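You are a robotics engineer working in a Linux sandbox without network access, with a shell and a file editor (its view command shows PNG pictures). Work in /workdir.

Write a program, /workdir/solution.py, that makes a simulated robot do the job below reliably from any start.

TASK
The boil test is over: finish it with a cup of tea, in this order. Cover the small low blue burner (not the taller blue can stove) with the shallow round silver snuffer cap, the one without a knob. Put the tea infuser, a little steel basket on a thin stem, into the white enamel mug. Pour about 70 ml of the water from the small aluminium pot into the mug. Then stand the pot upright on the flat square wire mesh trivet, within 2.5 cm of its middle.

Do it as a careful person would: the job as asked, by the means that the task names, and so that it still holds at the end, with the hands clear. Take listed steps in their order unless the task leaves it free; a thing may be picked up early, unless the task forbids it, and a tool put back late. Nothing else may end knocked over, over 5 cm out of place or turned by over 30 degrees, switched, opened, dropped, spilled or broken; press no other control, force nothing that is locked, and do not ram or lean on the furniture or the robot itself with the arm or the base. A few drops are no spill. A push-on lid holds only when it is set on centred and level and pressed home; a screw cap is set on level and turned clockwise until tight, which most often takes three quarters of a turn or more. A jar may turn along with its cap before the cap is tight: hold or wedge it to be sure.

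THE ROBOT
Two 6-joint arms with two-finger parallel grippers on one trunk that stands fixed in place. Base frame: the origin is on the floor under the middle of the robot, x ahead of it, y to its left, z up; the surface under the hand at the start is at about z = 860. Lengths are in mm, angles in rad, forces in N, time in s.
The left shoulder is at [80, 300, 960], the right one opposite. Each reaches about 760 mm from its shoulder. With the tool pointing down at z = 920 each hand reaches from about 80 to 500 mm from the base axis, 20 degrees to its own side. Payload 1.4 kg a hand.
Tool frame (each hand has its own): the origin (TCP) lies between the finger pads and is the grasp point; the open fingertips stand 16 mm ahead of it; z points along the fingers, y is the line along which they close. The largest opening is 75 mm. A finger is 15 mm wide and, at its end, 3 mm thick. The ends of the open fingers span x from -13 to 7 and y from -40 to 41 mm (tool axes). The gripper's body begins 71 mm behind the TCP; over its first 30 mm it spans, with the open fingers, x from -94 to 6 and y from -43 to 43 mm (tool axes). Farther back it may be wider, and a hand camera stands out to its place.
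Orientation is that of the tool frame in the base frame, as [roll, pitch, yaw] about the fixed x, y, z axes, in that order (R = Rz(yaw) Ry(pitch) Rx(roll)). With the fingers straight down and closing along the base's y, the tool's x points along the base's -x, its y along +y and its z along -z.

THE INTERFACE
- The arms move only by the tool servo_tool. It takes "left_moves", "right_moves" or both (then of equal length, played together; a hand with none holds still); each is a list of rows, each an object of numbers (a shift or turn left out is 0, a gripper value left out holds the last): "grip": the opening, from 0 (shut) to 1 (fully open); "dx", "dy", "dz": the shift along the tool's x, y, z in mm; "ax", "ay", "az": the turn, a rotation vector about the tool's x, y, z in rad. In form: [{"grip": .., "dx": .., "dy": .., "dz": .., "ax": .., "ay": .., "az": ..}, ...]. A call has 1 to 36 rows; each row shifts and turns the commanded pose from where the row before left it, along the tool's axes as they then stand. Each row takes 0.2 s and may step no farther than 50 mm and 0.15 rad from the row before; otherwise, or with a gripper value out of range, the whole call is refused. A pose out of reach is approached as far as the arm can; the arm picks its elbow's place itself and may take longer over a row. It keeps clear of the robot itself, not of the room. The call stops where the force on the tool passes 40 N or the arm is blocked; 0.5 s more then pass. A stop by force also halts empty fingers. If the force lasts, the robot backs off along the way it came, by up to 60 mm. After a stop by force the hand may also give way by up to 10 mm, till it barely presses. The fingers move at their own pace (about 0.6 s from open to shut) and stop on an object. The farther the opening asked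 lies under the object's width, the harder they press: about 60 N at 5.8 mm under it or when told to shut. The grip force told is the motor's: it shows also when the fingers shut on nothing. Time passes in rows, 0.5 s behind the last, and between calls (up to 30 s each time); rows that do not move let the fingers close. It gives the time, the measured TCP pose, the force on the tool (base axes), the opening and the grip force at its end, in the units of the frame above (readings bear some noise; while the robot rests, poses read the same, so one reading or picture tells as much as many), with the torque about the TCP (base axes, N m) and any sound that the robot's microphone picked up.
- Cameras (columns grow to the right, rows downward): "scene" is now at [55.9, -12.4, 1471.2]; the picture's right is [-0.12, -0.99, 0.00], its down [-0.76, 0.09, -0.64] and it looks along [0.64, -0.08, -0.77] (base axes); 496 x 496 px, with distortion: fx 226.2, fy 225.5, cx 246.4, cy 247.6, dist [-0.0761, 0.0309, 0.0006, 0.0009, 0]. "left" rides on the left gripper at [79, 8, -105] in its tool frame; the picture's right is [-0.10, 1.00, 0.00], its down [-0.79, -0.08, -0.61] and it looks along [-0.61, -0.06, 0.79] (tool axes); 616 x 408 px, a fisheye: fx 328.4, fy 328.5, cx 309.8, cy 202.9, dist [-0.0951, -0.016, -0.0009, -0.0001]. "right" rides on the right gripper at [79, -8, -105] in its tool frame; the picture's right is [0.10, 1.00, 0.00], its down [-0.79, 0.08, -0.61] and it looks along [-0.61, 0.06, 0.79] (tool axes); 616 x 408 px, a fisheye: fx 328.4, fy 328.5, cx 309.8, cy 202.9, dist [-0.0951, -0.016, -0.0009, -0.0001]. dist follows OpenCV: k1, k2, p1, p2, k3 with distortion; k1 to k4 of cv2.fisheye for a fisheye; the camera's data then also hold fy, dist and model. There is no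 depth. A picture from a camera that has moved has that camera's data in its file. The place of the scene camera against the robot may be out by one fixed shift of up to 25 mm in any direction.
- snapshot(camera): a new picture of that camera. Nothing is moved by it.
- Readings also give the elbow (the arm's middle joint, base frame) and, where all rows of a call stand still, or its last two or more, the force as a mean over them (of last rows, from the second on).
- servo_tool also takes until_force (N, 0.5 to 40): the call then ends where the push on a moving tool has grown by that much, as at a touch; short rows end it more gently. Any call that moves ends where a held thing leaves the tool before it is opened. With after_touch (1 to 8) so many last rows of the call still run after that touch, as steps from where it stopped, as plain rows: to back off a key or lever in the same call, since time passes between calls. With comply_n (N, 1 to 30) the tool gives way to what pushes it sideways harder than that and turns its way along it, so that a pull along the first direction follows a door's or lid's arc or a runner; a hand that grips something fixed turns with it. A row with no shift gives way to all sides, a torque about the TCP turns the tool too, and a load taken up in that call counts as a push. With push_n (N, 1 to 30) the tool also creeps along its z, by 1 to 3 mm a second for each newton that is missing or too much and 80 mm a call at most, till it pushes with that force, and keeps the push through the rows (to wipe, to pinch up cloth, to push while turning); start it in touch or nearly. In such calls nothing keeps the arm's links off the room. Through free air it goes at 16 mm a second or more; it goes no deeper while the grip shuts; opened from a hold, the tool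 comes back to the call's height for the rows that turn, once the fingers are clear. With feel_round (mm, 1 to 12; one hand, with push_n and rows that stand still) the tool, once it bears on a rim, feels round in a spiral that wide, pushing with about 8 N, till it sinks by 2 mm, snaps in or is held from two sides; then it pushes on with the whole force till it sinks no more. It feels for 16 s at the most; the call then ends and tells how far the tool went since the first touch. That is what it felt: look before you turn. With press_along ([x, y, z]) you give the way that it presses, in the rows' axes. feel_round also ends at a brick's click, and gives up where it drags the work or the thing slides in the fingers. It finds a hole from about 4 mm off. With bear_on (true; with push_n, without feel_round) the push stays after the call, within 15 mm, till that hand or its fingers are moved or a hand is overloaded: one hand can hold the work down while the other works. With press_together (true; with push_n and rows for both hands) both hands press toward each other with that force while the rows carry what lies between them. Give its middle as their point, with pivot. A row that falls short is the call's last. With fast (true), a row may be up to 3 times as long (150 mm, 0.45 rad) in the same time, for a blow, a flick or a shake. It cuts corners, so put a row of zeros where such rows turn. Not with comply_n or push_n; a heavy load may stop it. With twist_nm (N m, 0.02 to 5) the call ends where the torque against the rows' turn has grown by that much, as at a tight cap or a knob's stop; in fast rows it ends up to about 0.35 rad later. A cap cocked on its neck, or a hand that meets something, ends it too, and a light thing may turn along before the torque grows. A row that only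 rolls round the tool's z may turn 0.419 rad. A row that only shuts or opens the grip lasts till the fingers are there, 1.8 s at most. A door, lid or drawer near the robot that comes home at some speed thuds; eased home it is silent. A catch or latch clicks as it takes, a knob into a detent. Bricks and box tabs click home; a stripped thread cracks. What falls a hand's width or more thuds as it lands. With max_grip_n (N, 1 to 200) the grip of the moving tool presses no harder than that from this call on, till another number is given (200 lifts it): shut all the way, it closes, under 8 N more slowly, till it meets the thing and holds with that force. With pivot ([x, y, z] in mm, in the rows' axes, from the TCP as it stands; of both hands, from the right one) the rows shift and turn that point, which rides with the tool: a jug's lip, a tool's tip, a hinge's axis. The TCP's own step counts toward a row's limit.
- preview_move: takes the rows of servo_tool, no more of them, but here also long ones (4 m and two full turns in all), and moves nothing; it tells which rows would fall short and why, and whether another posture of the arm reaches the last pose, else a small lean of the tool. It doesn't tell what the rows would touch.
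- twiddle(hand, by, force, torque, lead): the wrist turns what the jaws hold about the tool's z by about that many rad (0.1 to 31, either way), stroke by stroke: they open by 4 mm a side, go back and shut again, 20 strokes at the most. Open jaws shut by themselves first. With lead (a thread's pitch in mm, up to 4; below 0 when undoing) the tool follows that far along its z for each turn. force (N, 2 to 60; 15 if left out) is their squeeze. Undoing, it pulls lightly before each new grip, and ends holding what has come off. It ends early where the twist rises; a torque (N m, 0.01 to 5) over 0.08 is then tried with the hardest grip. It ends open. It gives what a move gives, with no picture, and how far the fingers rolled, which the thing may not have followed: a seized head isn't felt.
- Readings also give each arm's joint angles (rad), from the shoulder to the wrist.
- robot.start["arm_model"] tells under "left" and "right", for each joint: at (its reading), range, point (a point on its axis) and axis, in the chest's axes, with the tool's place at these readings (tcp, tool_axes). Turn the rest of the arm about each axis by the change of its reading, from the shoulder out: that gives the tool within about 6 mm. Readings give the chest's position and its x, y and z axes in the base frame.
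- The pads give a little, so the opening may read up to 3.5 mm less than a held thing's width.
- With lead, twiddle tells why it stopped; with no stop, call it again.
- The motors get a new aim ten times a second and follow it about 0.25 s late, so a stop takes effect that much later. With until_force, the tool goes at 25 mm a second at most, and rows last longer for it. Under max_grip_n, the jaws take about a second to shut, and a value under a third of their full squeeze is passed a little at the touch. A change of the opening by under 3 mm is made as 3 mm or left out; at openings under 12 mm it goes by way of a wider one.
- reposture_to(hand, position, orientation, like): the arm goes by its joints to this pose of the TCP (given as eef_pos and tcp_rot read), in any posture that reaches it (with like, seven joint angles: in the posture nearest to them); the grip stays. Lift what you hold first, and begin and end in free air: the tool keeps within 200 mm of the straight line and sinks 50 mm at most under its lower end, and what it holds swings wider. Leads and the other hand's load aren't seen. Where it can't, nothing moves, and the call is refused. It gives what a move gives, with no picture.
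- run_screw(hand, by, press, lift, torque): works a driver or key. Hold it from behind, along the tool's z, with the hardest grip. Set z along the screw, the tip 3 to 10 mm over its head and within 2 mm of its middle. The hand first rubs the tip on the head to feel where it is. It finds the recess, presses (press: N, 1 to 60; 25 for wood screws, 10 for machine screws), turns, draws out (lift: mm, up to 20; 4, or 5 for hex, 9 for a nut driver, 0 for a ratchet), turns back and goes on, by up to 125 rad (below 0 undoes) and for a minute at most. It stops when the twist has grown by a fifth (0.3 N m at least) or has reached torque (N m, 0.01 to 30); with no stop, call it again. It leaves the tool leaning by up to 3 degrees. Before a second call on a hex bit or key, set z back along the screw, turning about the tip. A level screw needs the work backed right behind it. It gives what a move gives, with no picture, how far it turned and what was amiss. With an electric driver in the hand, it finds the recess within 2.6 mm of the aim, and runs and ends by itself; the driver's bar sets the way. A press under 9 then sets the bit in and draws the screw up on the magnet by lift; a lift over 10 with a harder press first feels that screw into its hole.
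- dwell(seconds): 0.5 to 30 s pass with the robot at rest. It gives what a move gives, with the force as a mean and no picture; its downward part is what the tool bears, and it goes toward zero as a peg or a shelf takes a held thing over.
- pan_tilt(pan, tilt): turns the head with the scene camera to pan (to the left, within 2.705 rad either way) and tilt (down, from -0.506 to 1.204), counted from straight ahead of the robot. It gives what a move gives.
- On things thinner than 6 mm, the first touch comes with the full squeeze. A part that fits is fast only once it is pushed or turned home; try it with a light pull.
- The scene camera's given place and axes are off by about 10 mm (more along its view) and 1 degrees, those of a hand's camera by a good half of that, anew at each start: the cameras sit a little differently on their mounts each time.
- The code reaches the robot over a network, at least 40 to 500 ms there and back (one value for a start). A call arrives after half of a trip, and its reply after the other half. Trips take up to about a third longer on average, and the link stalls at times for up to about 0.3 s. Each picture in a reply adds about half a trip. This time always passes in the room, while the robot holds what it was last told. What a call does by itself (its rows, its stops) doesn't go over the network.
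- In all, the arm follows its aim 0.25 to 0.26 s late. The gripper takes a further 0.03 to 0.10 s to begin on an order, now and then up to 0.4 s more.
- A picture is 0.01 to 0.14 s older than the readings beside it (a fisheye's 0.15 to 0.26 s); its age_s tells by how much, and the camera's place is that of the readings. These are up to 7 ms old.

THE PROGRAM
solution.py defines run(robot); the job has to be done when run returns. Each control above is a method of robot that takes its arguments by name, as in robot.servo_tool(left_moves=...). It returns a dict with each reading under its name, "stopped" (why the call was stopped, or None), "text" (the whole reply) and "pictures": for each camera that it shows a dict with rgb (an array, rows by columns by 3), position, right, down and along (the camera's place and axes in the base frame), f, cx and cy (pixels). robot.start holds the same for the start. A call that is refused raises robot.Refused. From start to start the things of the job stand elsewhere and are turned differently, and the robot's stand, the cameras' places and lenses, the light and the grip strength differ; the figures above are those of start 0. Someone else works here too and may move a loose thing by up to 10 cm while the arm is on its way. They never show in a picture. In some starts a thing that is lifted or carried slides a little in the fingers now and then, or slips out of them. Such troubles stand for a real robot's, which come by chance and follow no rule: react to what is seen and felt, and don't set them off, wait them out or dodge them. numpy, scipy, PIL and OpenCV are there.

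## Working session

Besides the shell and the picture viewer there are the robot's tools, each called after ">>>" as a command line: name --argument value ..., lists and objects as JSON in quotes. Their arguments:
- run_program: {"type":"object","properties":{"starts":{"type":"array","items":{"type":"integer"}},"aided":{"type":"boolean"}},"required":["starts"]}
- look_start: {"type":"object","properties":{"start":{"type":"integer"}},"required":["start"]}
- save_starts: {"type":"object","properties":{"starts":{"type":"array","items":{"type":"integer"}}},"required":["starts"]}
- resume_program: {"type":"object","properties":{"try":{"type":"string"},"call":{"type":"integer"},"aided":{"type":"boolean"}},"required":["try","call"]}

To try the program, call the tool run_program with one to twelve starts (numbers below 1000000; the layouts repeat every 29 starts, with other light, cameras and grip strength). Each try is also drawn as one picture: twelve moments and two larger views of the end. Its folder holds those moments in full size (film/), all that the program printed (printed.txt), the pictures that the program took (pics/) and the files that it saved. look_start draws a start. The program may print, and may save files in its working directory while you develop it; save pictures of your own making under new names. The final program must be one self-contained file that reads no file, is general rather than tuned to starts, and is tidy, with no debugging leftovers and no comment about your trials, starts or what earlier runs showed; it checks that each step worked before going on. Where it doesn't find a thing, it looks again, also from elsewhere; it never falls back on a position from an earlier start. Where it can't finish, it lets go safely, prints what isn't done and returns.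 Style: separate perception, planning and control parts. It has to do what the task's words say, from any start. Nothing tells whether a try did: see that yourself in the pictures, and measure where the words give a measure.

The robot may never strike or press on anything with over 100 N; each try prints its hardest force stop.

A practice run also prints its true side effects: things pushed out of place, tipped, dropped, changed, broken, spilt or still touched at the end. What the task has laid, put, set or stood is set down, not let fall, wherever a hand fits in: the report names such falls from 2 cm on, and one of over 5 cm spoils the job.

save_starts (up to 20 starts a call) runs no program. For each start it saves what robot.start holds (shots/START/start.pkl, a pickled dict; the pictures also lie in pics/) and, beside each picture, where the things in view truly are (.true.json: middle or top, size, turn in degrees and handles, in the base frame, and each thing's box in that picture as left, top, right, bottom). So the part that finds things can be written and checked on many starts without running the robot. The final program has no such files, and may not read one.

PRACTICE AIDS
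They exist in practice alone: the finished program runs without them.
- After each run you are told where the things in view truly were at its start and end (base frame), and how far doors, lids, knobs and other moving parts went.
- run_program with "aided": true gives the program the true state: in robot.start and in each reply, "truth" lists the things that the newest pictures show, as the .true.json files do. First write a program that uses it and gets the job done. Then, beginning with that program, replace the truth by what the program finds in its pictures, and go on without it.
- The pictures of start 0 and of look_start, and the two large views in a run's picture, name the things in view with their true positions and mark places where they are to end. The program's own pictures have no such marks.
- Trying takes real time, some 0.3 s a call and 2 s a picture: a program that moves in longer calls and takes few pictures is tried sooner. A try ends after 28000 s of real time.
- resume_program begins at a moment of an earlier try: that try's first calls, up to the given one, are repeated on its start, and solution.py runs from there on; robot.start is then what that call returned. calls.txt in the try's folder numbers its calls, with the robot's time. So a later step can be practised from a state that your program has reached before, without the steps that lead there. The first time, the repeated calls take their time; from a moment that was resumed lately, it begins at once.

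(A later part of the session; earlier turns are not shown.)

```bash
cd /workdir/dev; wc -l src/*; cat build.sh; cat src/1_base.py src/2_view.py
```

```text
  109 src/1_base.py
  325 src/2_view.py
  362 src/3_things.py
  108 src/4_kin.py
  269 src/5_plan.py
   96 src/6_arm.py
  398 src/7_job.py
   46 src/devtools.py
 1713 total
#!/bin/bash
cd /workdir/dev
if [ "$1" = final ]; then cat src/[1-9]*.py | grep -v '#DEV$' > ../solution.py
else cat src/1_base.py src/devtools.py src/[2-9]*.py $1 > ../solution.py; fi
python3 -m py_compile ../solution.py && wc -l ../solution.py
"""Snuff the burner, put the infuser in the mug, pour 70 ml and stand the pot on the trivet.

Lengths are in mm, angles in rad and volumes in ml; places are in the base frame unless said otherwise.
"""
from copy import copy
from dataclasses import dataclass
from functools import lru_cache
from itertools import product

import cv2
import numpy as np
from scipy.linalg import block_diag
from scipy.ndimage import gaussian_filter1d
from scipy.optimize import brentq
from scipy.spatial.transform import Rotation

BENCH_Z = 860.0
SHEET_Z = BENCH_Z + 1.5
OPENING = 75.0
UP = np.array([0.0, 0.0, 1.0])
DEG = np.pi / 180


class Trouble(Exception):
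    """A step can't be done."""


class Setback(Trouble):
    """A step has gone wrong, but may be tried again."""


# ======================================================================================
# Geometry
# ======================================================================================

def unit(v):
    return v / np.linalg.norm(v, axis=-1, keepdims=True)


def turn(vector):
    return Rotation.from_rotvec(vector).as_matrix()


def turn_vector(matrix):
    return Rotation.from_matrix(matrix).as_rotvec()


def heading(angle):
    return np.stack([np.cos(angle), np.sin(angle), np.zeros(np.shape(angle))], -1)


def bearing(v):
    return np.arctan2(v[..., 1], v[..., 0])


def wrap(angle):
    return (angle + np.pi) % (2 * np.pi) - np.pi


def apart(a, b):
    """Distance as seen from above."""
    return np.linalg.norm((a - b)[..., :2], axis=-1)


def lattice(*axes):
    return np.stack(np.meshgrid(*axes, indexing="ij"), -1).reshape(-1, len(axes))


def level_grid(xs, ys, z):
    return lattice(xs, ys, [z]).reshape(len(xs), len(ys), 3)


def on_bench(places):
    """Whether places lie in the part of the bench that the hands can work in."""
    return (places[..., 0] > 280) & (places[..., 0] < 850) & (np.abs(places[..., 1]) < 460)


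@dataclass(frozen=True)
class Pose:
    pos: np.ndarray
    R: np.ndarray

    @property
    def z(self):
        return self.R[:, 2]

    def __matmul__(self, other):
        return Pose(self.pos + self.R @ other.pos, self.R @ other.R)

    def __sub__(self, other):
        """The shift and turn, in base axes, that lead from the other pose to this one."""
        return np.r_[self.pos - other.pos, turn_vector(self.R @ other.R.T)]

    def __add__(self, step):
        return Pose(self.pos + step[:3], turn(step[3:]) @ self.R)

    def shifted(self, shift):
        return Pose(self.pos + shift, self.R)

    def levelled(self):
        return Pose(self.pos, turn(UP * bearing(self.R[:, 0])))

    def inverse(self):
        return Pose(-self.R.T @ self.pos, self.R.T)

    def apply(self, points):
        return np.asarray(points) @ self.R.T + self.pos


# ======================================================================================
# Perception: cameras and their true poses
# ======================================================================================

def blur(image, sigma):
    return cv2.GaussianBlur(image, (0, 0), sigma)


def sample(image, pixels):
    """Interpolated values of an image at any array of pixel places; zero outside."""
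    flat = np.clip(pixels, -9, 9999).reshape(-1, 2).astype(np.float32)
    rows = np.pad(flat, ((0, -len(flat) % 512), (0, 0))).reshape(-1, 512, 2)
    values = cv2.remap(image, rows, None, cv2.INTER_LINEAR).reshape((-1,) + image.shape[2:])
    return values[:len(flat)].reshape(pixels.shape[:-1] + image.shape[2:])


def flanks(line, reach):
    """The pixels to the left and to the right of each piece of a line of pixels."""
    middle = (line[..., 1:, :] + line[..., :-1, :]) / 2
    normal = reach * unit(np.diff(line, axis=-2) + 1e-9)[..., ::-1] * [-1, 1]
    return middle - normal, middle + normal


def across(image, line, reach):
    left, right = flanks(line, reach)
    return sample(image, right) - sample(image, left)


def climb(score, start, steps, rounds=5):
    """Coarse-to-fine search near a start for the parameters that score best."""
    best, steps = np.array(start, float), np.array(steps, float)
    moves = lattice(*[[0, -1, 1] if step else [0] for step in steps])
    for _ in range(rounds):
        for _ in range(12):
            values = score(best + moves * steps)
            best = best + moves[values.argmax()] * steps
            if values.argmax() == 0:
                break
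        steps /= 2
    return best, values.max()


class View:
    """A picture with its lens, the pose read for its camera and the best known true pose."""

    def __init__(self, camera, picture):
        self.camera = camera
        self.rgb = picture["rgb"].astype(np.float32)
        self.cues = Cues(self.rgb)
        self.focal = np.array([picture["f"], picture.get("fy", picture["f"])])
        self.centre = np.array([picture["cx"], picture["cy"]])
        self.dist = np.array(picture.get("dist", np.zeros(5)), float)
        self.fisheye = picture.get("model") == "fisheye"
        axes = np.column_stack([picture[k] for k in ("right", "down", "along")])
        self.pose = self.read = Pose(np.array(picture["position"], float), turn(turn_vector(axes)))
        self.error_basis = np.eye(6)
        self.clear = self.field()

    def field(self):
        """Which pixels the lens fills."""
        field = np.pad(np.ones(np.subtract(self.rgb.shape[:2], 4), np.float32), 2)
        if self.fisheye:
            rows, cols = np.indices(field.shape)
            field[np.hypot(cols - self.centre[0], rows - self.centre[1]) > 0.92 * self.focal[0]] = 0
        return field

    def whole(self):
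        view = copy(self)
        view.clear = self.field()
        return view

    def project(self, points):
        x, y, z = np.moveaxis((points - self.pose.pos) @ self.pose.R, -1, 0)
        k = self.dist
        if self.fisheye:
            r = np.hypot(x, y) + 1e-9
            t = np.minimum(np.arctan2(r, z), 1.4)
            gain = t * np.polyval([k[3], k[2], k[1], k[0], 1], t * t) / r
            a, b = x * gain, y * gain
        else:
            z = np.maximum(z, 1.0)
            x, y = x / z, y / z
            r2 = x * x + y * y
            gain = np.polyval([k[4], k[1], k[0], 1], r2)
            a = x * gain + 2 * k[2] * x * y + k[3] * (r2 + 2 * x * x)
            b = y * gain + k[2] * (r2 + 2 * y * y) + 2 * k[3] * x * y
        return np.stack([a, b], -1) * self.focal + self.centre

    def edge_width(self, places):
        """The blur, in pixels, that suits the edges of things at these places."""
        pixels_per_mm = self.focal[0] / np.linalg.norm(places - self.pose.pos, axis=-1)
        return np.array([0.8, 1.5, 2.5])[np.digitize(pixels_per_mm, [0.7, 1.4])]

    def without(self, *polygons, margin=3):
        """The same view with these parts out of sight."""
        hidden = np.zeros(self.clear.shape, np.uint8)
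        for polygon in polygons:
            cv2.fillPoly(hidden, [np.clip(polygon, -3000, 3000).astype(np.int32)], 1)
        view = copy(self)
        view.clear = self.clear * (cv2.dilate(hidden, np.ones((2 * margin + 1,) * 2, np.uint8)) == 0)
        return view


FINGER_OUTLINE = np.array([
    [-54, 3, -38], [-38.5, 1.3, -22.5], [-22.5, 0.1, -6.5], [-10, -0.7, 6], [-3.5, -0.6, 12.5], [2, 0.9, 18],
    [5.7, 1.7, 14.7], [6.3, 3, 10.7], [6.3, 5.2, -1.5], [6.3, 8, -15], [6.3, 17, -37], [6.3, 23, -50],
    [6.3, 24, -75], [-80, 3, -75]])
PALM_OUTLINE = np.array([[6, -62, -70], [-70, -45, -50], [-70, 0, -45], [-70, 45, -50], [6, 62, -70],
                         [6, 62, -130], [6, -62, -130]])


def finger_outlines(gap):
    """The fingers' outlines as the hand's camera sees them, in tool axes."""
    return [(FINGER_OUTLINE + [0, gap / 2, 0]) * [1, side, 1] for side in (-1, 1)]


def find_mount(view, tool, gap):
    """How well the fingers' outline is found, and the camera's true pose in tool axes that it gives."""
    red = blur(view.rgb[..., 0], 1.0) + 10
    knots = np.arange(1, 10.01, 0.25)
    lines = [tool.apply(np.column_stack([np.interp(knots, range(len(outline)), c) for c in outline.T]))
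             for outline in finger_outlines(gap)]
    lines = np.array([lines[0], lines[1][::-1]])

    def rise(shifts, image, reach):
        return across(image, view.project(lines + (shifts @ view.pose.R.T)[:, None, None]), reach)

    sideways = np.arange(-20, 21, 1.25)
    shifts = lattice(sideways, sideways, np.arange(-20, 21, 4))
    rough = np.tanh(rise(shifts, np.log(red), 3) / 0.3).mean((1, 2))
    shift, _ = climb(lambda s: rise(s, red, 1.2).mean((1, 2)), shifts[rough.argmax()], [0.6, 0.6, 2])
    return rough.max(), tool.inverse() @ view.pose.shifted(-view.pose.R @ shift)


class Overhead:
    """A view of the bench top redrawn as seen from straight above."""

    CELL = 1.5
    GRID = level_grid(np.arange(280, 940, CELL), np.arange(-520, 520, CELL), BENCH_Z)

    def __init__(self, view):
        self.view, self.pose = view, view.pose
        pixels = view.project(self.GRID)
        rgb = sample(view.rgb, pixels) + 8
        distance = np.linalg.norm(self.GRID - view.pose.pos, axis=-1)
        steep = max(view.pose.pos[2] - BENCH_Z, 1) / distance
        self.grain = (distance / view.focal[0] / np.sqrt(steep) / self.CELL).astype(np.float32)
        usable = (sample(view.clear, pixels) > 0.99) & (steep > 0.22) & (self.grain < 4)
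        self.usable = usable.astype(np.float32)
        self.light = np.log(rgb.mean(-1))
        smooth = blur(rgb, 1.5)
        redness = np.log(smooth[..., 0] / smooth[..., 1])
        wood = usable & (redness > 0.12) & (redness < 0.6)
        sheet = usable & (redness <= 0.12) & (self.light > (np.median(self.light[wood]) if wood.any() else 0) + 0.1)
        self.flat, self.sheet = (wood | sheet).astype(np.float32), sheet.astype(np.float32)

    def texture(self, sigma):
        def mean(s):
            return blur(self.light * self.usable, s) / (blur(self.usable, s) + 1e-6)
        return np.tanh((mean(sigma) - mean(6)) / 0.08) * self.usable

    def outdated(self):
        return np.abs((self.view.pose - self.pose) * [1, 1, 1, 300, 300, 300]).max() > 0.7

    def shared_detail(self, other):
        return (self.usable * other.usable / (self.grain ** 2 + other.grain ** 2 + 3)).sum()


def patch_offset(patch, window):
    """Where a patch lies from the middle of a window, and how sharply that is known; None if it isn't there."""
    score = cv2.matchTemplate(window, patch, cv2.TM_CCOEFF_NORMED)
    _, best, _, (v, u) = cv2.minMaxLoc(score)
    if best < 0.6 or min(u, v) == 0 or max(u, v) == len(score) - 1:
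        return None
    s = score[u - 1:u + 2, v - 1:v + 2].astype(float)
    cross = (s[0, 2] + s[2, 0] - s[0, 0] - s[2, 2]) / 4
    curve = np.array([[2 * best - s[0, 1] - s[2, 1], cross], [cross, 2 * best - s[1, 0] - s[1, 2]]])
    if np.linalg.det(curve) < 1e-5:
        return None
    step = np.linalg.solve(curve, [(s[2, 1] - s[0, 1]) / 2, (s[1, 2] - s[1, 0]) / 2])
    return np.array([u, v]) - len(score) // 2 + np.clip(step, -1, 1), np.linalg.cholesky(curve * 12 / (1.04 - best)).T


class Ties:
    """The rays along which two views see the same bits of the bench's texture."""

    PATCH = 14

    def __init__(self, top_a, top_b, search):
        self.a, self.b = top_a.view, top_b.view
        n, edge = self.PATCH, self.PATCH + search
        both, flat, sheet = (cv2.blur(image, (2 * n + 1,) * 2)
                             for image in (top_a.usable * top_b.usable, top_a.flat, top_a.sheet))
        good = np.pad(((both > 0.97) & (flat > 0.8))[edge:-edge, edge:-edge], edge)
        places = np.argwhere(good[::n, ::n]) * n
        self.tried, self.count = len(places), 0
        if self.tried < 8:
            return
        coarser = np.median(top_b.grain[good]) ** 2 - np.median(top_a.grain[good]) ** 2
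        image_a = top_a.texture(np.sqrt(0.6 + 0.6 * max(coarser, 0)))
        image_b = top_b.texture(np.sqrt(0.6 + 0.6 * max(-coarser, 0)))
        found = []
        for i, j in places:
            hit = patch_offset(image_a[i - n:i + n + 1, j - n:j + n + 1],
                               image_b[i - edge:i + edge + 1, j - edge:j + edge + 1])
            if hit:
                found.append((Overhead.GRID[i, j], [*hit[0], 0], hit[1], min(1, 1.5 * sheet[i, j])))
        if len(found) < 8:
            return
        here, offset, sharp, on_sheet = map(np.array, zip(*found))
        reach = here + offset * Overhead.CELL - top_b.pose.pos
        onto_bench = np.eye(3)[:2] - reach[:, :2, None] / reach[:, 2, None, None] * UP
        self.gain = sharp @ onto_bench @ top_b.pose.R * np.linalg.norm(reach, axis=1)[:, None, None] / Overhead.CELL
        self.rays = unit(here - top_a.pose.pos) @ top_a.pose.R
        self.z = BENCH_Z + (SHEET_Z - BENCH_Z) * on_sheet
        self.count = len(found)

    def misfit(self):
        """The residuals, and their derivatives by the shift and turn of either camera."""
        a, b = self.a.pose, self.b.pose
        rays = self.rays @ a.R.T
        out = rays * ((self.z - a.pos[2]) / np.minimum(rays[:, 2], -0.02))[:, None]
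        back = a.pos + out - b.pos
        length = np.linalg.norm(back, axis=1)[:, None, None]
        gain = self.gain @ b.R.T / length
        error = gain @ back[:, :, None]
        gain = gain - error * back[:, None] / length ** 2
        slide = gain @ (np.eye(3) - out[:, :, None] / out[:, 2, None, None] * UP)
        by_a = np.concatenate([slide, np.cross(out[:, None], slide)], 2)
        by_b = -np.concatenate([gain, np.cross(back[:, None], gain)], 2)
        return error[..., 0], by_a, by_b


class BenchMap:
    """Finds true camera poses from the bench's texture, and learns from them how the read poses err.

    Each camera's error is linear in a few unknowns, whose spreads are given.
    """

    UNEXPLAINED = np.diag([0.9] * 3 + [0.22 * DEG] * 3) ** 2
    TIE_WORTH = 0.1

    def __init__(self, spreads):
        self.spreads = spreads
        self.belief = {camera: (np.zeros(len(s)), np.diag(s ** 2)) for camera, s in spreads.items()}
        self.tops, self.ties = [], []

    def error(self, camera, basis):
        return basis @ self.belief[camera][0]

    def adjust(self, views, expected, covariance, all_ties, softness):
        """Moves the views' cameras to where the ties and the expected poses agree best."""
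        index = {view: slice(6 * i, 6 * i + 6) for i, view in enumerate(views)}
        prior = np.linalg.inv(covariance)
        for soft in softness:
            H, g = prior.copy(), prior @ np.concatenate([v.pose - e for v, e in zip(views, expected)])
            for ties in all_ties:
                error, by_a, by_b = ties.misfit()
                weight = self.TIE_WORTH ** 0.5 / (1 + (error ** 2).sum(1) / soft ** 2)
                parts = [(index[view], (J * weight[:, None, None]).reshape(-1, 6))
                         for view, J in ((ties.a, by_a), (ties.b, by_b)) if view in index]
                for rows, J in parts:
                    g[rows] += J.T @ (error * weight[:, None]).ravel()
                    for cols, K in parts:
                        H[rows, cols] += J.T @ K
            for view, step in zip(views, -np.linalg.solve(H, g).reshape(-1, 6)):
                view.pose += step

    @staticmethod
    def consensus(all_ties, covariance):
        """The step of the camera that most ties vote for."""
        error, J, _ = (np.concatenate(part) for part in zip(*(ties.misfit() for ties in all_ties)))
        prior = np.linalg.inv(covariance)
        picks = np.random.default_rng(0).integers(len(error), size=(600, 3))
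        A, b = J[picks].reshape(-1, 6, 6), error[picks].reshape(-1, 6, 1)
        At = A.transpose(0, 2, 1)
        steps = -np.linalg.solve(At @ A + 16 * prior, At @ b)[..., 0]
        left = error + np.einsum("nij,kj->kni", J, steps)
        votes = np.exp(-(left ** 2).sum(-1) / 72).sum(1) - 0.3 * (steps @ prior * steps).sum(1)
        return steps[votes.argmax()]

    def expect(self, view):
        """Sets the view's pose by what is known of its camera's error, and gives that pose's covariance."""
        view.pose = view.read + self.error(view.camera, view.error_basis)
        return view.error_basis @ self.belief[view.camera][1] @ view.error_basis.T + self.UNEXPLAINED

    def locate(self, view):
        """Corrects the view's pose by the bench's texture and learns from it; tells whether that worked."""
        covariance = self.expect(view)
        expected = view.pose
        stages = [(34, 3, [10, 8, 6, 4, 3]), (9, 3, [10, 7, 5, 3, 3]), (3, 5, [2.5] * 5)]
        unsure = np.diag(covariance)[3:].max() > (0.8 * DEG) ** 2
        for search, partners, softness in stages[0 if unsure else 1:]:
            top = Overhead(view)
            tried = [Ties(top, other, search) for other in sorted(self.tops, key=top.shared_detail)[-partners:]]
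            found = [ties for ties in tried if ties.count]
            if not found:
                break
            if search > 10:
                view.pose += self.consensus(found, covariance)
            self.adjust([view], [expected], 4 * covariance, found, softness)
        agreeing = sum((np.linalg.norm(ties.misfit()[0], axis=1) < 2.5).sum() for ties in found)
        off = view.pose - expected
        view.info = (agreeing, sum(t.tried for t in tried), (off / [1, 1, 1, DEG, DEG, DEG]).round(1), round(off @ np.linalg.solve(covariance, off)))  #DEV
        if agreeing < max(60, 0.2 * sum(ties.tried for ties in tried)) or off @ np.linalg.solve(covariance, off) > 150:
            view.pose = expected
            return False
        self.add(view, found)
        return True

    def add(self, view, ties=()):
        self.ties += ties
        views = sorted([top.view for top in self.tops] + [view], key=lambda v: v.camera)
        groups = {v.camera: [w for w in views if w.camera == v.camera] for v in views}
        bases = {camera: np.vstack([v.error_basis for v in group]) for camera, group in groups.items()}
        blocks = {camera: (B * self.spreads[camera] ** 2) @ B.T + np.kron(np.eye(len(B) // 6), self.UNEXPLAINED)
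                  for camera, B in bases.items()}
        self.adjust(views, [v.read for v in views], block_diag(*blocks.values()), self.ties, [4, 3, 2.5, 2.5])
        for camera, B in bases.items():
            prior = np.diag(self.spreads[camera] ** 2)
            gain = prior @ B.T @ np.linalg.inv(blocks[camera])
            self.belief[camera] = gain @ np.concatenate([v.pose - v.read for v in groups[camera]]), prior - gain @ B @ prior
        self.tops = [Overhead(top.view) if top.outdated() else top for top in self.tops] + [Overhead(view)]
```

```bash
cd /workdir/dev; cat src/3_things.py
```

```text
# ======================================================================================
# Perception: the things of the job
# ======================================================================================

def ramp(value, zero, one):
    return np.clip((value - zero) / (one - zero), 0, 1)


def thin_dips(image):
    return cv2.morphologyEx(image, cv2.MORPH_BLACKHAT, np.ones((7, 7), np.uint8))


class Cues:
    """Colour classes and edge directions of a picture; the bench's wood is the reference for light and colour."""

    WOOD = np.array([1.26, 0.91, 0.83], np.float32)

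    def __init__(self, rgb):
        smooth = blur(rgb, 1.5) + 4
        redness = np.log(smooth[..., 0] / smooth[..., 1])
        wood = (redness > 0.15) & (redness < 0.6) & (smooth[..., 0] > 70)
        reference = np.median(smooth[wood], axis=0) if wood.sum() > 300 else 125 * self.WOOD
        self.rgb = (rgb + 4) / reference * self.WOOD
        r, g, b = np.moveaxis(blur(self.rgb, 0.7) + 0.05, -1, 0)
        light, redness = (r + g + b) / 3 - 0.05, np.log(r / g)
        grey = ramp(redness, 0.24, 0.12) * ramp(np.abs(np.log(b / g)), 0.35, 0.2)
        blue = ramp(np.log(b / np.maximum(r, g)), 0.15, 0.4)
        white = grey * ramp(light, 0.85, 1.15)
        self.classes = dict(
            blue=blue, grey=grey, dark=ramp(light, 0.8, 0.5), lit=ramp(light, 0.45, 0.75),
            metal=grey * ramp(light, 0.4, 0.7), dull=ramp(light, 1.1, 0.8) * (1 - blue),
            line=ramp(np.log(blur(r, 3) / r), 0.02, 0.15) * ramp(np.log(b / g), -0.03, 0.06),
            wire=np.tanh((thin_dips(redness) + thin_dips(np.log(r)) * ramp(blur(white, 5), 0.5, 0.8)) / 0.15))
        self.fields = {}

    def edges(self, sigma):
        """The colour gradient's doubled angle as a vector, with its square as the third channel."""
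        if sigma not in self.fields:
            gy, gx = np.gradient(np.log(blur(self.rgb, sigma) + 0.15), axis=(0, 1))
            gx, gy = (sigma * (2 * g - g.mean(-1, keepdims=True)) for g in (gx, gy))
            self.fields[sigma] = np.stack([gx * gx - gy * gy, 2 * gx * gy, gx * gx + gy * gy], -1).mean(-2)
        return self.fields[sigma]


def arc(radius, height, first=-180, last=180, pieces=24):
    """Points (radius, angle, height) round a thing's axis; angle 0 faces the camera, 90 degrees is its outline."""
    return np.column_stack(np.broadcast_arrays(radius, np.linspace(first, last, pieces + 1) * DEG, height))


def sides(radii, low, high, pieces=4):
    heights = np.linspace(low, high, pieces + 1)
    return [np.column_stack(np.broadcast_arrays(radii, angle * DEG, heights)) for angle in (-90, 90)]


def loop(radius, reach, low, high):
    """The middle line (radius, height) of a handle."""
    angles = np.linspace(12, 168, 11) * DEG
    return np.column_stack([radius + reach * np.sin(angles), (low + high + (high - low) * np.cos(angles)) / 2]).tolist()


def facing(points, view, feet, axes):
    """Where such points lie for each supposed foot and axis of the thing."""
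    axes = np.broadcast_to(axes, feet.shape)
    toward = view.pose.pos - feet
    toward -= axes * (toward * axes).sum(-1, keepdims=True)
    distance = np.linalg.norm(toward, axis=-1, keepdims=True) + 1e-6
    radius, angle, height = points.T
    angle = angle - np.sin(angle) * np.arcsin(np.minimum(radius / distance, 0.8))
    local = np.stack(np.broadcast_arrays(radius * np.cos(angle), radius * np.sin(angle), height), -1)
    return feet[:, None] + local @ np.stack([toward / distance, np.cross(axes, toward / distance), axes], 1)


def edges_along(view, lines, sigma, power=1.0):
    """For each piece of the lines: how well an edge of the view runs along it, and whether it is in sight."""
    pixels = view.project(lines)
    middle = (pixels[:, 1:] + pixels[:, :-1]) / 2
    dx, dy = np.moveaxis(unit(np.diff(pixels, axis=1) + 1e-9), -1, 0)
    c, s, energy = np.moveaxis(sample(view.cues.edges(sigma), middle), -1, 0)
    return (c * (dy * dy - dx * dx) - 2 * s * dx * dy) / (energy + 0.012 ** 2) ** power, sample(view.clear, middle)


@dataclass(frozen=True, eq=False)
class Shape:
    """A round thing. Its pose is that of its foot, with z along its axis and x toward its handle."""

    name: str
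    floor: float    # the height of what it stands on at first
    body: list      # cylinders (radius, from height, to height)
    lines: list     # the edges that it shows
    colours: list   # colour classes, each with the points that have it
    handle: list = ()  # its handle's middle line (radius, height)

    @property
    def radius(self):
        return self.body[0][0]

    @property
    def height(self):
        return self.body[-1][2]

    def outlines(self, view, pose):
        for radius, low, high in self.body:
            rings = facing(np.vstack([arc(radius, low), arc(radius, high)]), view, pose.pos[None], pose.z)
            yield cv2.convexHull(view.project(rings[0]).astype(np.float32))[:, 0]

    def in_sight(self, view, pose):
        return self.edge_fit(view, pose.pos[None], pose.z)[1][0]

    def colour_fit(self, view, feet, axes):
        fit = 1.0
        for name, points in self.colours:
            pixels = view.project(facing(points, view, feet, axes))
            seen = sample(view.clear, pixels)
            share = ((sample(view.cues.classes[name], pixels) * seen).sum(1) + 0.3) / (seen.sum(1) + 0.6)
            fit = fit * (0.1 + 0.9 * share)
        return fit ** 0.5

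    def edge_fit(self, view, feet, axes, sigma=1.0, power=1.0):
        parts = [edges_along(view, facing(line, view, feet, axes), sigma, power) for line in self.lines]
        along, seen = (np.hstack(part) for part in zip(*parts))
        return (along * seen).mean(1) / np.maximum(seen.mean(1), 0.75), seen.mean(1)

    def fit(self, views, feet, axes=UP):
        """The fit of each supposed foot and axis, over the views that show it."""
        axes = np.broadcast_to(axes, feet.shape)
        total, weight = np.zeros(len(feet)), np.zeros(len(feet))
        for view in views:
            sight = sample(view.clear, view.project(feet + axes * self.height / 2)) > 0.5
            if not sight.any():
                continue
            colour = np.zeros(len(feet))
            colour[sight] = self.colour_fit(view, feet[sight], axes[sight])
            sigmas = view.edge_width(feet)
            for sigma in np.unique(sigmas[colour > 0.35]):
                some = (colour > 0.35) & (sigmas == sigma)
                total[some] += colour[some] * self.edge_fit(view, feet[some], axes[some], float(sigma))[0]
            weight += sight
        return total / np.maximum(weight, np.sqrt(len(views)))

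    def find(self, views, centre, reach):
        """The fit and pose of the best standing place within reach of a centre."""
        span = np.arange(-reach, reach + 1, 3.5)
        feet = centre + lattice(span, span, [0])
        feet = feet[on_bench(feet)]
        foot, fit = climb(lambda f: self.fit(views, f), feet[self.fit(views, feet).argmax()], [2, 2, 0], 3)
        return fit, Pose(foot, np.eye(3))

    def pinpoint(self, view, pose, hinge=None):
        """The fit and pose that one close view gives near a supposed pose.

        A thing in the hand can't have moved along the hinge, the line between the pads, but may have tipped about it.
        """
        middle = pose.apply(UP * self.height / 2)
        ray = unit(middle - view.pose.pos)
        side = unit(np.cross(ray, pose.z)) if hinge is None else hinge
        basis = np.array([side, np.cross(side, ray), ray])
        spacing = np.array([1, 1, 3, 0 if hinge is None else 3 * DEG])
        counts = (10, 10, 2, 0) if hinge is None else (2, 16, 5, 9)

        def placed(steps):
            axes = Rotation.from_rotvec(steps[:, 3:] * side).apply(pose.z)
            return middle + steps[:, :3] @ basis - axes * self.height / 2, axes

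        def score(steps, sigma=0.8):
            surprise = np.linalg.norm(steps / [12, 12, 12, 12 * DEG], axis=1) ** 2
            return self.edge_fit(view, *placed(steps), sigma, 0.75)[0] * (1 - 0.2 * surprise / (1 + surprise))

        grid = lattice(*(np.arange(-n, n + 1) for n in counts)) * spacing
        starts = [np.zeros(4), *grid[score(grid, 1.5).argsort()[-6:]]]
        best, _ = max((climb(score, start, spacing / 2, 3) for start in starts), key=lambda one: one[1])
        feet, axes = placed(best[None])
        fit = self.colour_fit(view, feet, axes) * self.edge_fit(view, feet, axes, 1.5)[0]
        return fit[0], Pose(feet[0], turn(best[3] * side) @ pose.R)

    def with_handle(self, views, pose):
        """The pose turned to where the views show the handle, or to where they can't see it."""
        bearings = np.arange(-180, 180, 3) * DEG
        radius, height = np.transpose(self.handle)
        lines = pose.pos + heading(bearings)[:, None] * radius[:, None] + height[:, None] * UP
        evidence = np.zeros(len(bearings))
        for view in views:
            along, seen = edges_along(view, lines, float(view.edge_width(pose.pos)))
            beside = edges_along(view.without(*self.outlines(view, pose), margin=1), lines, 1.0)[1]
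            in_front = heading(bearings) @ (view.pose.pos - pose.pos) > 1.5 * self.radius
            evidence += ((along - 0.15) * np.where(in_front[:, None], seen, beside)).mean(1)
        self.__dict__['ev'] = evidence  #DEV
        return Pose(pose.pos, turn(UP * bearings[gaussian_filter1d(evidence, 1.5, mode="wrap").argmax()]))


class Mesh:
    """The trivet, a flat square of crossed wires."""

    name, floor, radius, height = "trivet", BENCH_Z, 40.0, 2.0
    body = handle = ()
    WIRES = np.linspace(-38, 38, 7)
    CELL = 1.5

    def outlines(self, view, pose):
        return []

    def in_sight(self, view, pose):
        return sample(view.clear, view.project(pose.apply(lattice(self.WIRES, self.WIRES, [1])))).mean()

    def pattern(self, yaw):
        span = np.arange(-60, 61, self.CELL)
        local = (level_grid(span, span, 0) @ turn(UP * yaw))[..., :2]
        off_wire = np.abs(local[..., None] - self.WIRES).min((-1, -2))
        wires = (np.exp(-(off_wire / 1.5) ** 2) * (np.abs(local).max(-1) < 40)).astype(np.float32)
        return wires - blur(wires, 4)

    def find(self, views, centre, reach):
        span = np.arange(-reach - 60, reach + 61, self.CELL)
        grid = level_grid(centre[0] + span, centre[1] + span, BENCH_Z + 1)
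        total, weight = np.zeros((2, len(span), len(span)), np.float32)
        for view in views:
            pixels = view.project(grid)
            seen = sample(view.clear, pixels) * on_bench(grid) * (300 / np.linalg.norm(grid - view.pose.pos, axis=-1)) ** 4
            total += sample(view.cues.classes["wire"], pixels) * seen
            weight += seen
        wires, seen = total / (weight + 1e-6), (weight > 1e-3).astype(np.float32)
        wires = (wires - blur(wires, 4) / (blur(seen, 4) + 1e-6)) * seen
        spread = np.sqrt(cv2.boxFilter(wires ** 2 + 0.03 ** 2, -1, (65, 65), normalize=False))[40:-40, 40:-40]
        found = []
        for yaw in np.arange(0, 90, 2.5) * DEG:
            pattern = self.pattern(yaw)
            shown = cv2.matchTemplate(seen + 0.1, pattern ** 2, cv2.TM_CCORR)
            fits = cv2.matchTemplate(wires, pattern, cv2.TM_CCORR) / spread / np.sqrt(shown)
            _, fit, _, (j, i) = cv2.minMaxLoc(fits)
            found.append((fit, Pose(grid[i + 40, j + 40] - UP, turn(UP * yaw))))
        return max(found, key=lambda one: one[0])


CAP = Shape("snuffer cap", SHEET_Z, [(32.3, 0, 19)],
            [arc(31.3, 19, 95, 265, 12), arc(30.3, 19, -85, 85, 10), arc(31.8, 0, -85, 85, 12), *sides(32.3, 2, 16, 5)],
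            [("metal", np.vstack([arc(r, 18, pieces=6)[1:] for r in (10, 24)]))])
BURNER = Shape("burner", SHEET_Z, [(24.5, 0, 22)],
               [arc(24.2, 18, 95, 265, 12), arc(24.2, 17, -85, 85, 10), arc(24.1, 0.5, -85, 85, 12), *sides(24.2, 2, 16, 3)],
               [("blue", np.vstack([arc(24.2, z, -60, 60, 4) for z in (6, 11)])), ("dull", arc(19.5, 18.5, pieces=10)[1:]),
                ("lit", np.vstack([arc(34, 0, -90, 90, 4), arc(32, 22, 100, 260, 6)]))])
POT = Shape("pot", SHEET_Z, [(34, 0, 20), (33, 20, 58.7)],
            [arc(32.6, 58.5, 95, 265, 12), arc(31.3, 58.2, -90, 90, 10), arc(31, 54.7, -80, 80, 6),
             arc(33.3, 0.3, -85, 85, 14), *sides(np.linspace(33.9, 30.7, 8), 5, 50, 7)],
            [("metal", arc(32, 58, pieces=12)[1:]), ("grey", arc(29, 52, 120, 240, 6)), ("dull", arc(29, 50, 120, 240, 6))],
            loop(31.5, 18, 16, 43.5))
MUG = Shape("mug", BENCH_Z, [(43, 0, 80)],
            [arc(43, 78.5), arc(39.5, 78.5), arc(39.5, 1.5, -85, 85, 12), *sides(40.6, 8, 72, 6)],
            [("grey", arc(33, 78.5, 60, 300, 8)), ("line", arc(41.4, 78.5, pieces=16)[1:])],
            loop(41, 32, 24, 78))
INFUSER = Shape("infuser", BENCH_Z, [(14.5, 0, 32), (2, 32, 83), (5, 83, 105)],
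                [arc(14.5, 31.5, pieces=12), arc(13.8, 0.5, -80, 80, 5), *sides(14, 3, 28, 3), *sides(4.8, 85, 103, 4),
                 *sides(1.8, 45, 80, 4)],
                [("dark", sides(0, 88, 101, 3)[0]), ("grey", sides(0, 88, 101, 3)[0]),
                 ("metal", arc(9, 33, -130, 130, 6)), ("lit", np.vstack(sides(11, 60, 100, 3)))])
TRIVET = Mesh()


class Water:
    """The water in the pot, whose bore narrows from the floor to the neck."""

    FLOOR, LIP = 1.5, np.array([31.5, 58.3])

    @staticmethod
    def bore(height):
        return np.interp(height, [5, 52], [33.0, 29.8])

    @classmethod
    def below(cls, level, tilt=0.0):
        """The volume under a surface that stands this high over the pot's foot."""
        heights = np.arange(cls.FLOOR + 0.025, cls.LIP[1], 0.05)
        bore = cls.bore(heights)
        dry = np.clip((heights * np.cos(tilt) - level) / (bore * np.sin(tilt) + 1e-9), -1, 1)
        return (bore ** 2 * (np.arccos(dry) - dry * np.sqrt(1 - dry ** 2))).sum() * 0.05 / 1000

    @classmethod
    def kept(cls, tilt):
        """The most that the pot holds at a tilt."""
        return cls.below(cls.LIP @ [-np.sin(tilt), np.cos(tilt)], tilt)

    @classmethod
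    def tilt_keeping(cls, volume):
        return brentq(lambda tilt: cls.kept(tilt) - np.clip(volume, 3, cls.kept(0) - 1), 0, 100 * DEG)

    @classmethod
    def measure(cls, view, pose):
        """How clearly the water's edge shows on the pot's far wall, and the volume that its height gives."""
        heights = np.arange(cls.FLOOR, 54, 0.25)
        wall = np.vstack([facing(arc(cls.bore(h), h, 110, 250, 40), view, pose.pos[None], UP) for h in heights])
        rays = view.pose.pos - wall
        at_rim = wall + rays * (cls.LIP[1] - heights)[:, None, None] / rays[..., 2:]
        pixels = view.project(wall)
        seen = sample(view.clear, pixels) * (apart(at_rim, pose.pos) < cls.LIP[0] - 3.5)
        light = sample(np.log(view.cues.rgb.mean(-1)), pixels)
        both = seen[:-8] * seen[8:]
        step = (np.tanh((light[:-8] - light[8:]) / 0.15) * both).sum(1) / (both.sum(1) + 5)
        view.prof = heights[4:-4], step  #DEV
        return step.max(), cls.below(heights[4 + step.argmax()])


class World:
    """Where the things were last seen."""

    SEEN, SURE = 0.3, 0.45

    def __init__(self):
        self.at, self.joined, self.doubtful = {}, {}, set()

    def join(self, inner, outer):
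        """From now on the inner thing goes wherever the outer one is seen."""
        self.joined[inner] = outer

    def loose(self):
        return [shape for shape in self.at if shape not in self.joined]

    def move(self, shape, pose):
        for inner, outer in self.joined.items():
            if outer is shape:
                self.at[inner] = self.at[inner].shifted((pose.pos - self.at[shape].pos) * [1, 1, 0])
        self.at[shape] = pose

    def in_sight(self, shape, view):
        return shape.in_sight(self.unhidden(view, shape), self.at[shape])

    def unhidden(self, view, shape):
        """The view without what stands in front of the thing."""
        def distance(one):
            return np.linalg.norm(self.at[one].apply(UP * one.height) - view.pose.pos)

        nearer = [other for other in self.at if distance(other) < distance(shape)]
        return view.without(*(outline for other in nearer for outline in other.outlines(view, self.at[other])), margin=1)

    def search(self, shape, views):
        """Looks for the thing all over the bench."""
        fit, pose = shape.find(views, np.array([560, 0, shape.floor]), 460)
        print(f"  search {shape.name} {fit:.2f}", pose.pos)  #DEV
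        if fit > self.SEEN:
            self.move(shape, shape.with_handle(views, pose) if shape.handle else pose)
        return fit > self.SEEN

    def track(self, shape, view):
        """Looks for the thing at its place, and round about if it should show there but doesn't; tells if it shows."""
        last = self.at[shape]
        centre = last.pos
        view = self.unhidden(view, shape)
        if shape.in_sight(view, last) < 0.6:
            return False
        fit, pose = shape.find([view], centre, 14)
        note = f"{fit:.2f}"  #DEV
        if fit < self.SURE:
            other_fit, other = shape.find([view], centre, 126)
            note += f" sight {shape.in_sight(view, last):.1f} wide {other_fit:.2f}"  #DEV
            if other_fit > max(self.SURE, 1.6 * fit) and shape.in_sight(view, other) > 0.7:
                fit, pose = other_fit, other
        DEV.tracks.append(f"{shape.name[:3]} {note} {(pose.pos - centre)[:2].round().astype(int)}")  #DEV
        moved = apart(pose.pos, centre)
        if fit < self.SEEN or moved > 15:
            self.doubtful.add(shape)
        from_above = unit(view.pose.pos - centre)[2] > 0.45 and apart(view.pose.pos, centre) < 300
        if fit > self.SEEN and (moved > 10 and fit > self.SURE or from_above):
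            self.move(shape, Pose(pose.pos, pose.R if shape is TRIVET else last.R))
        return fit > self.SEEN
```

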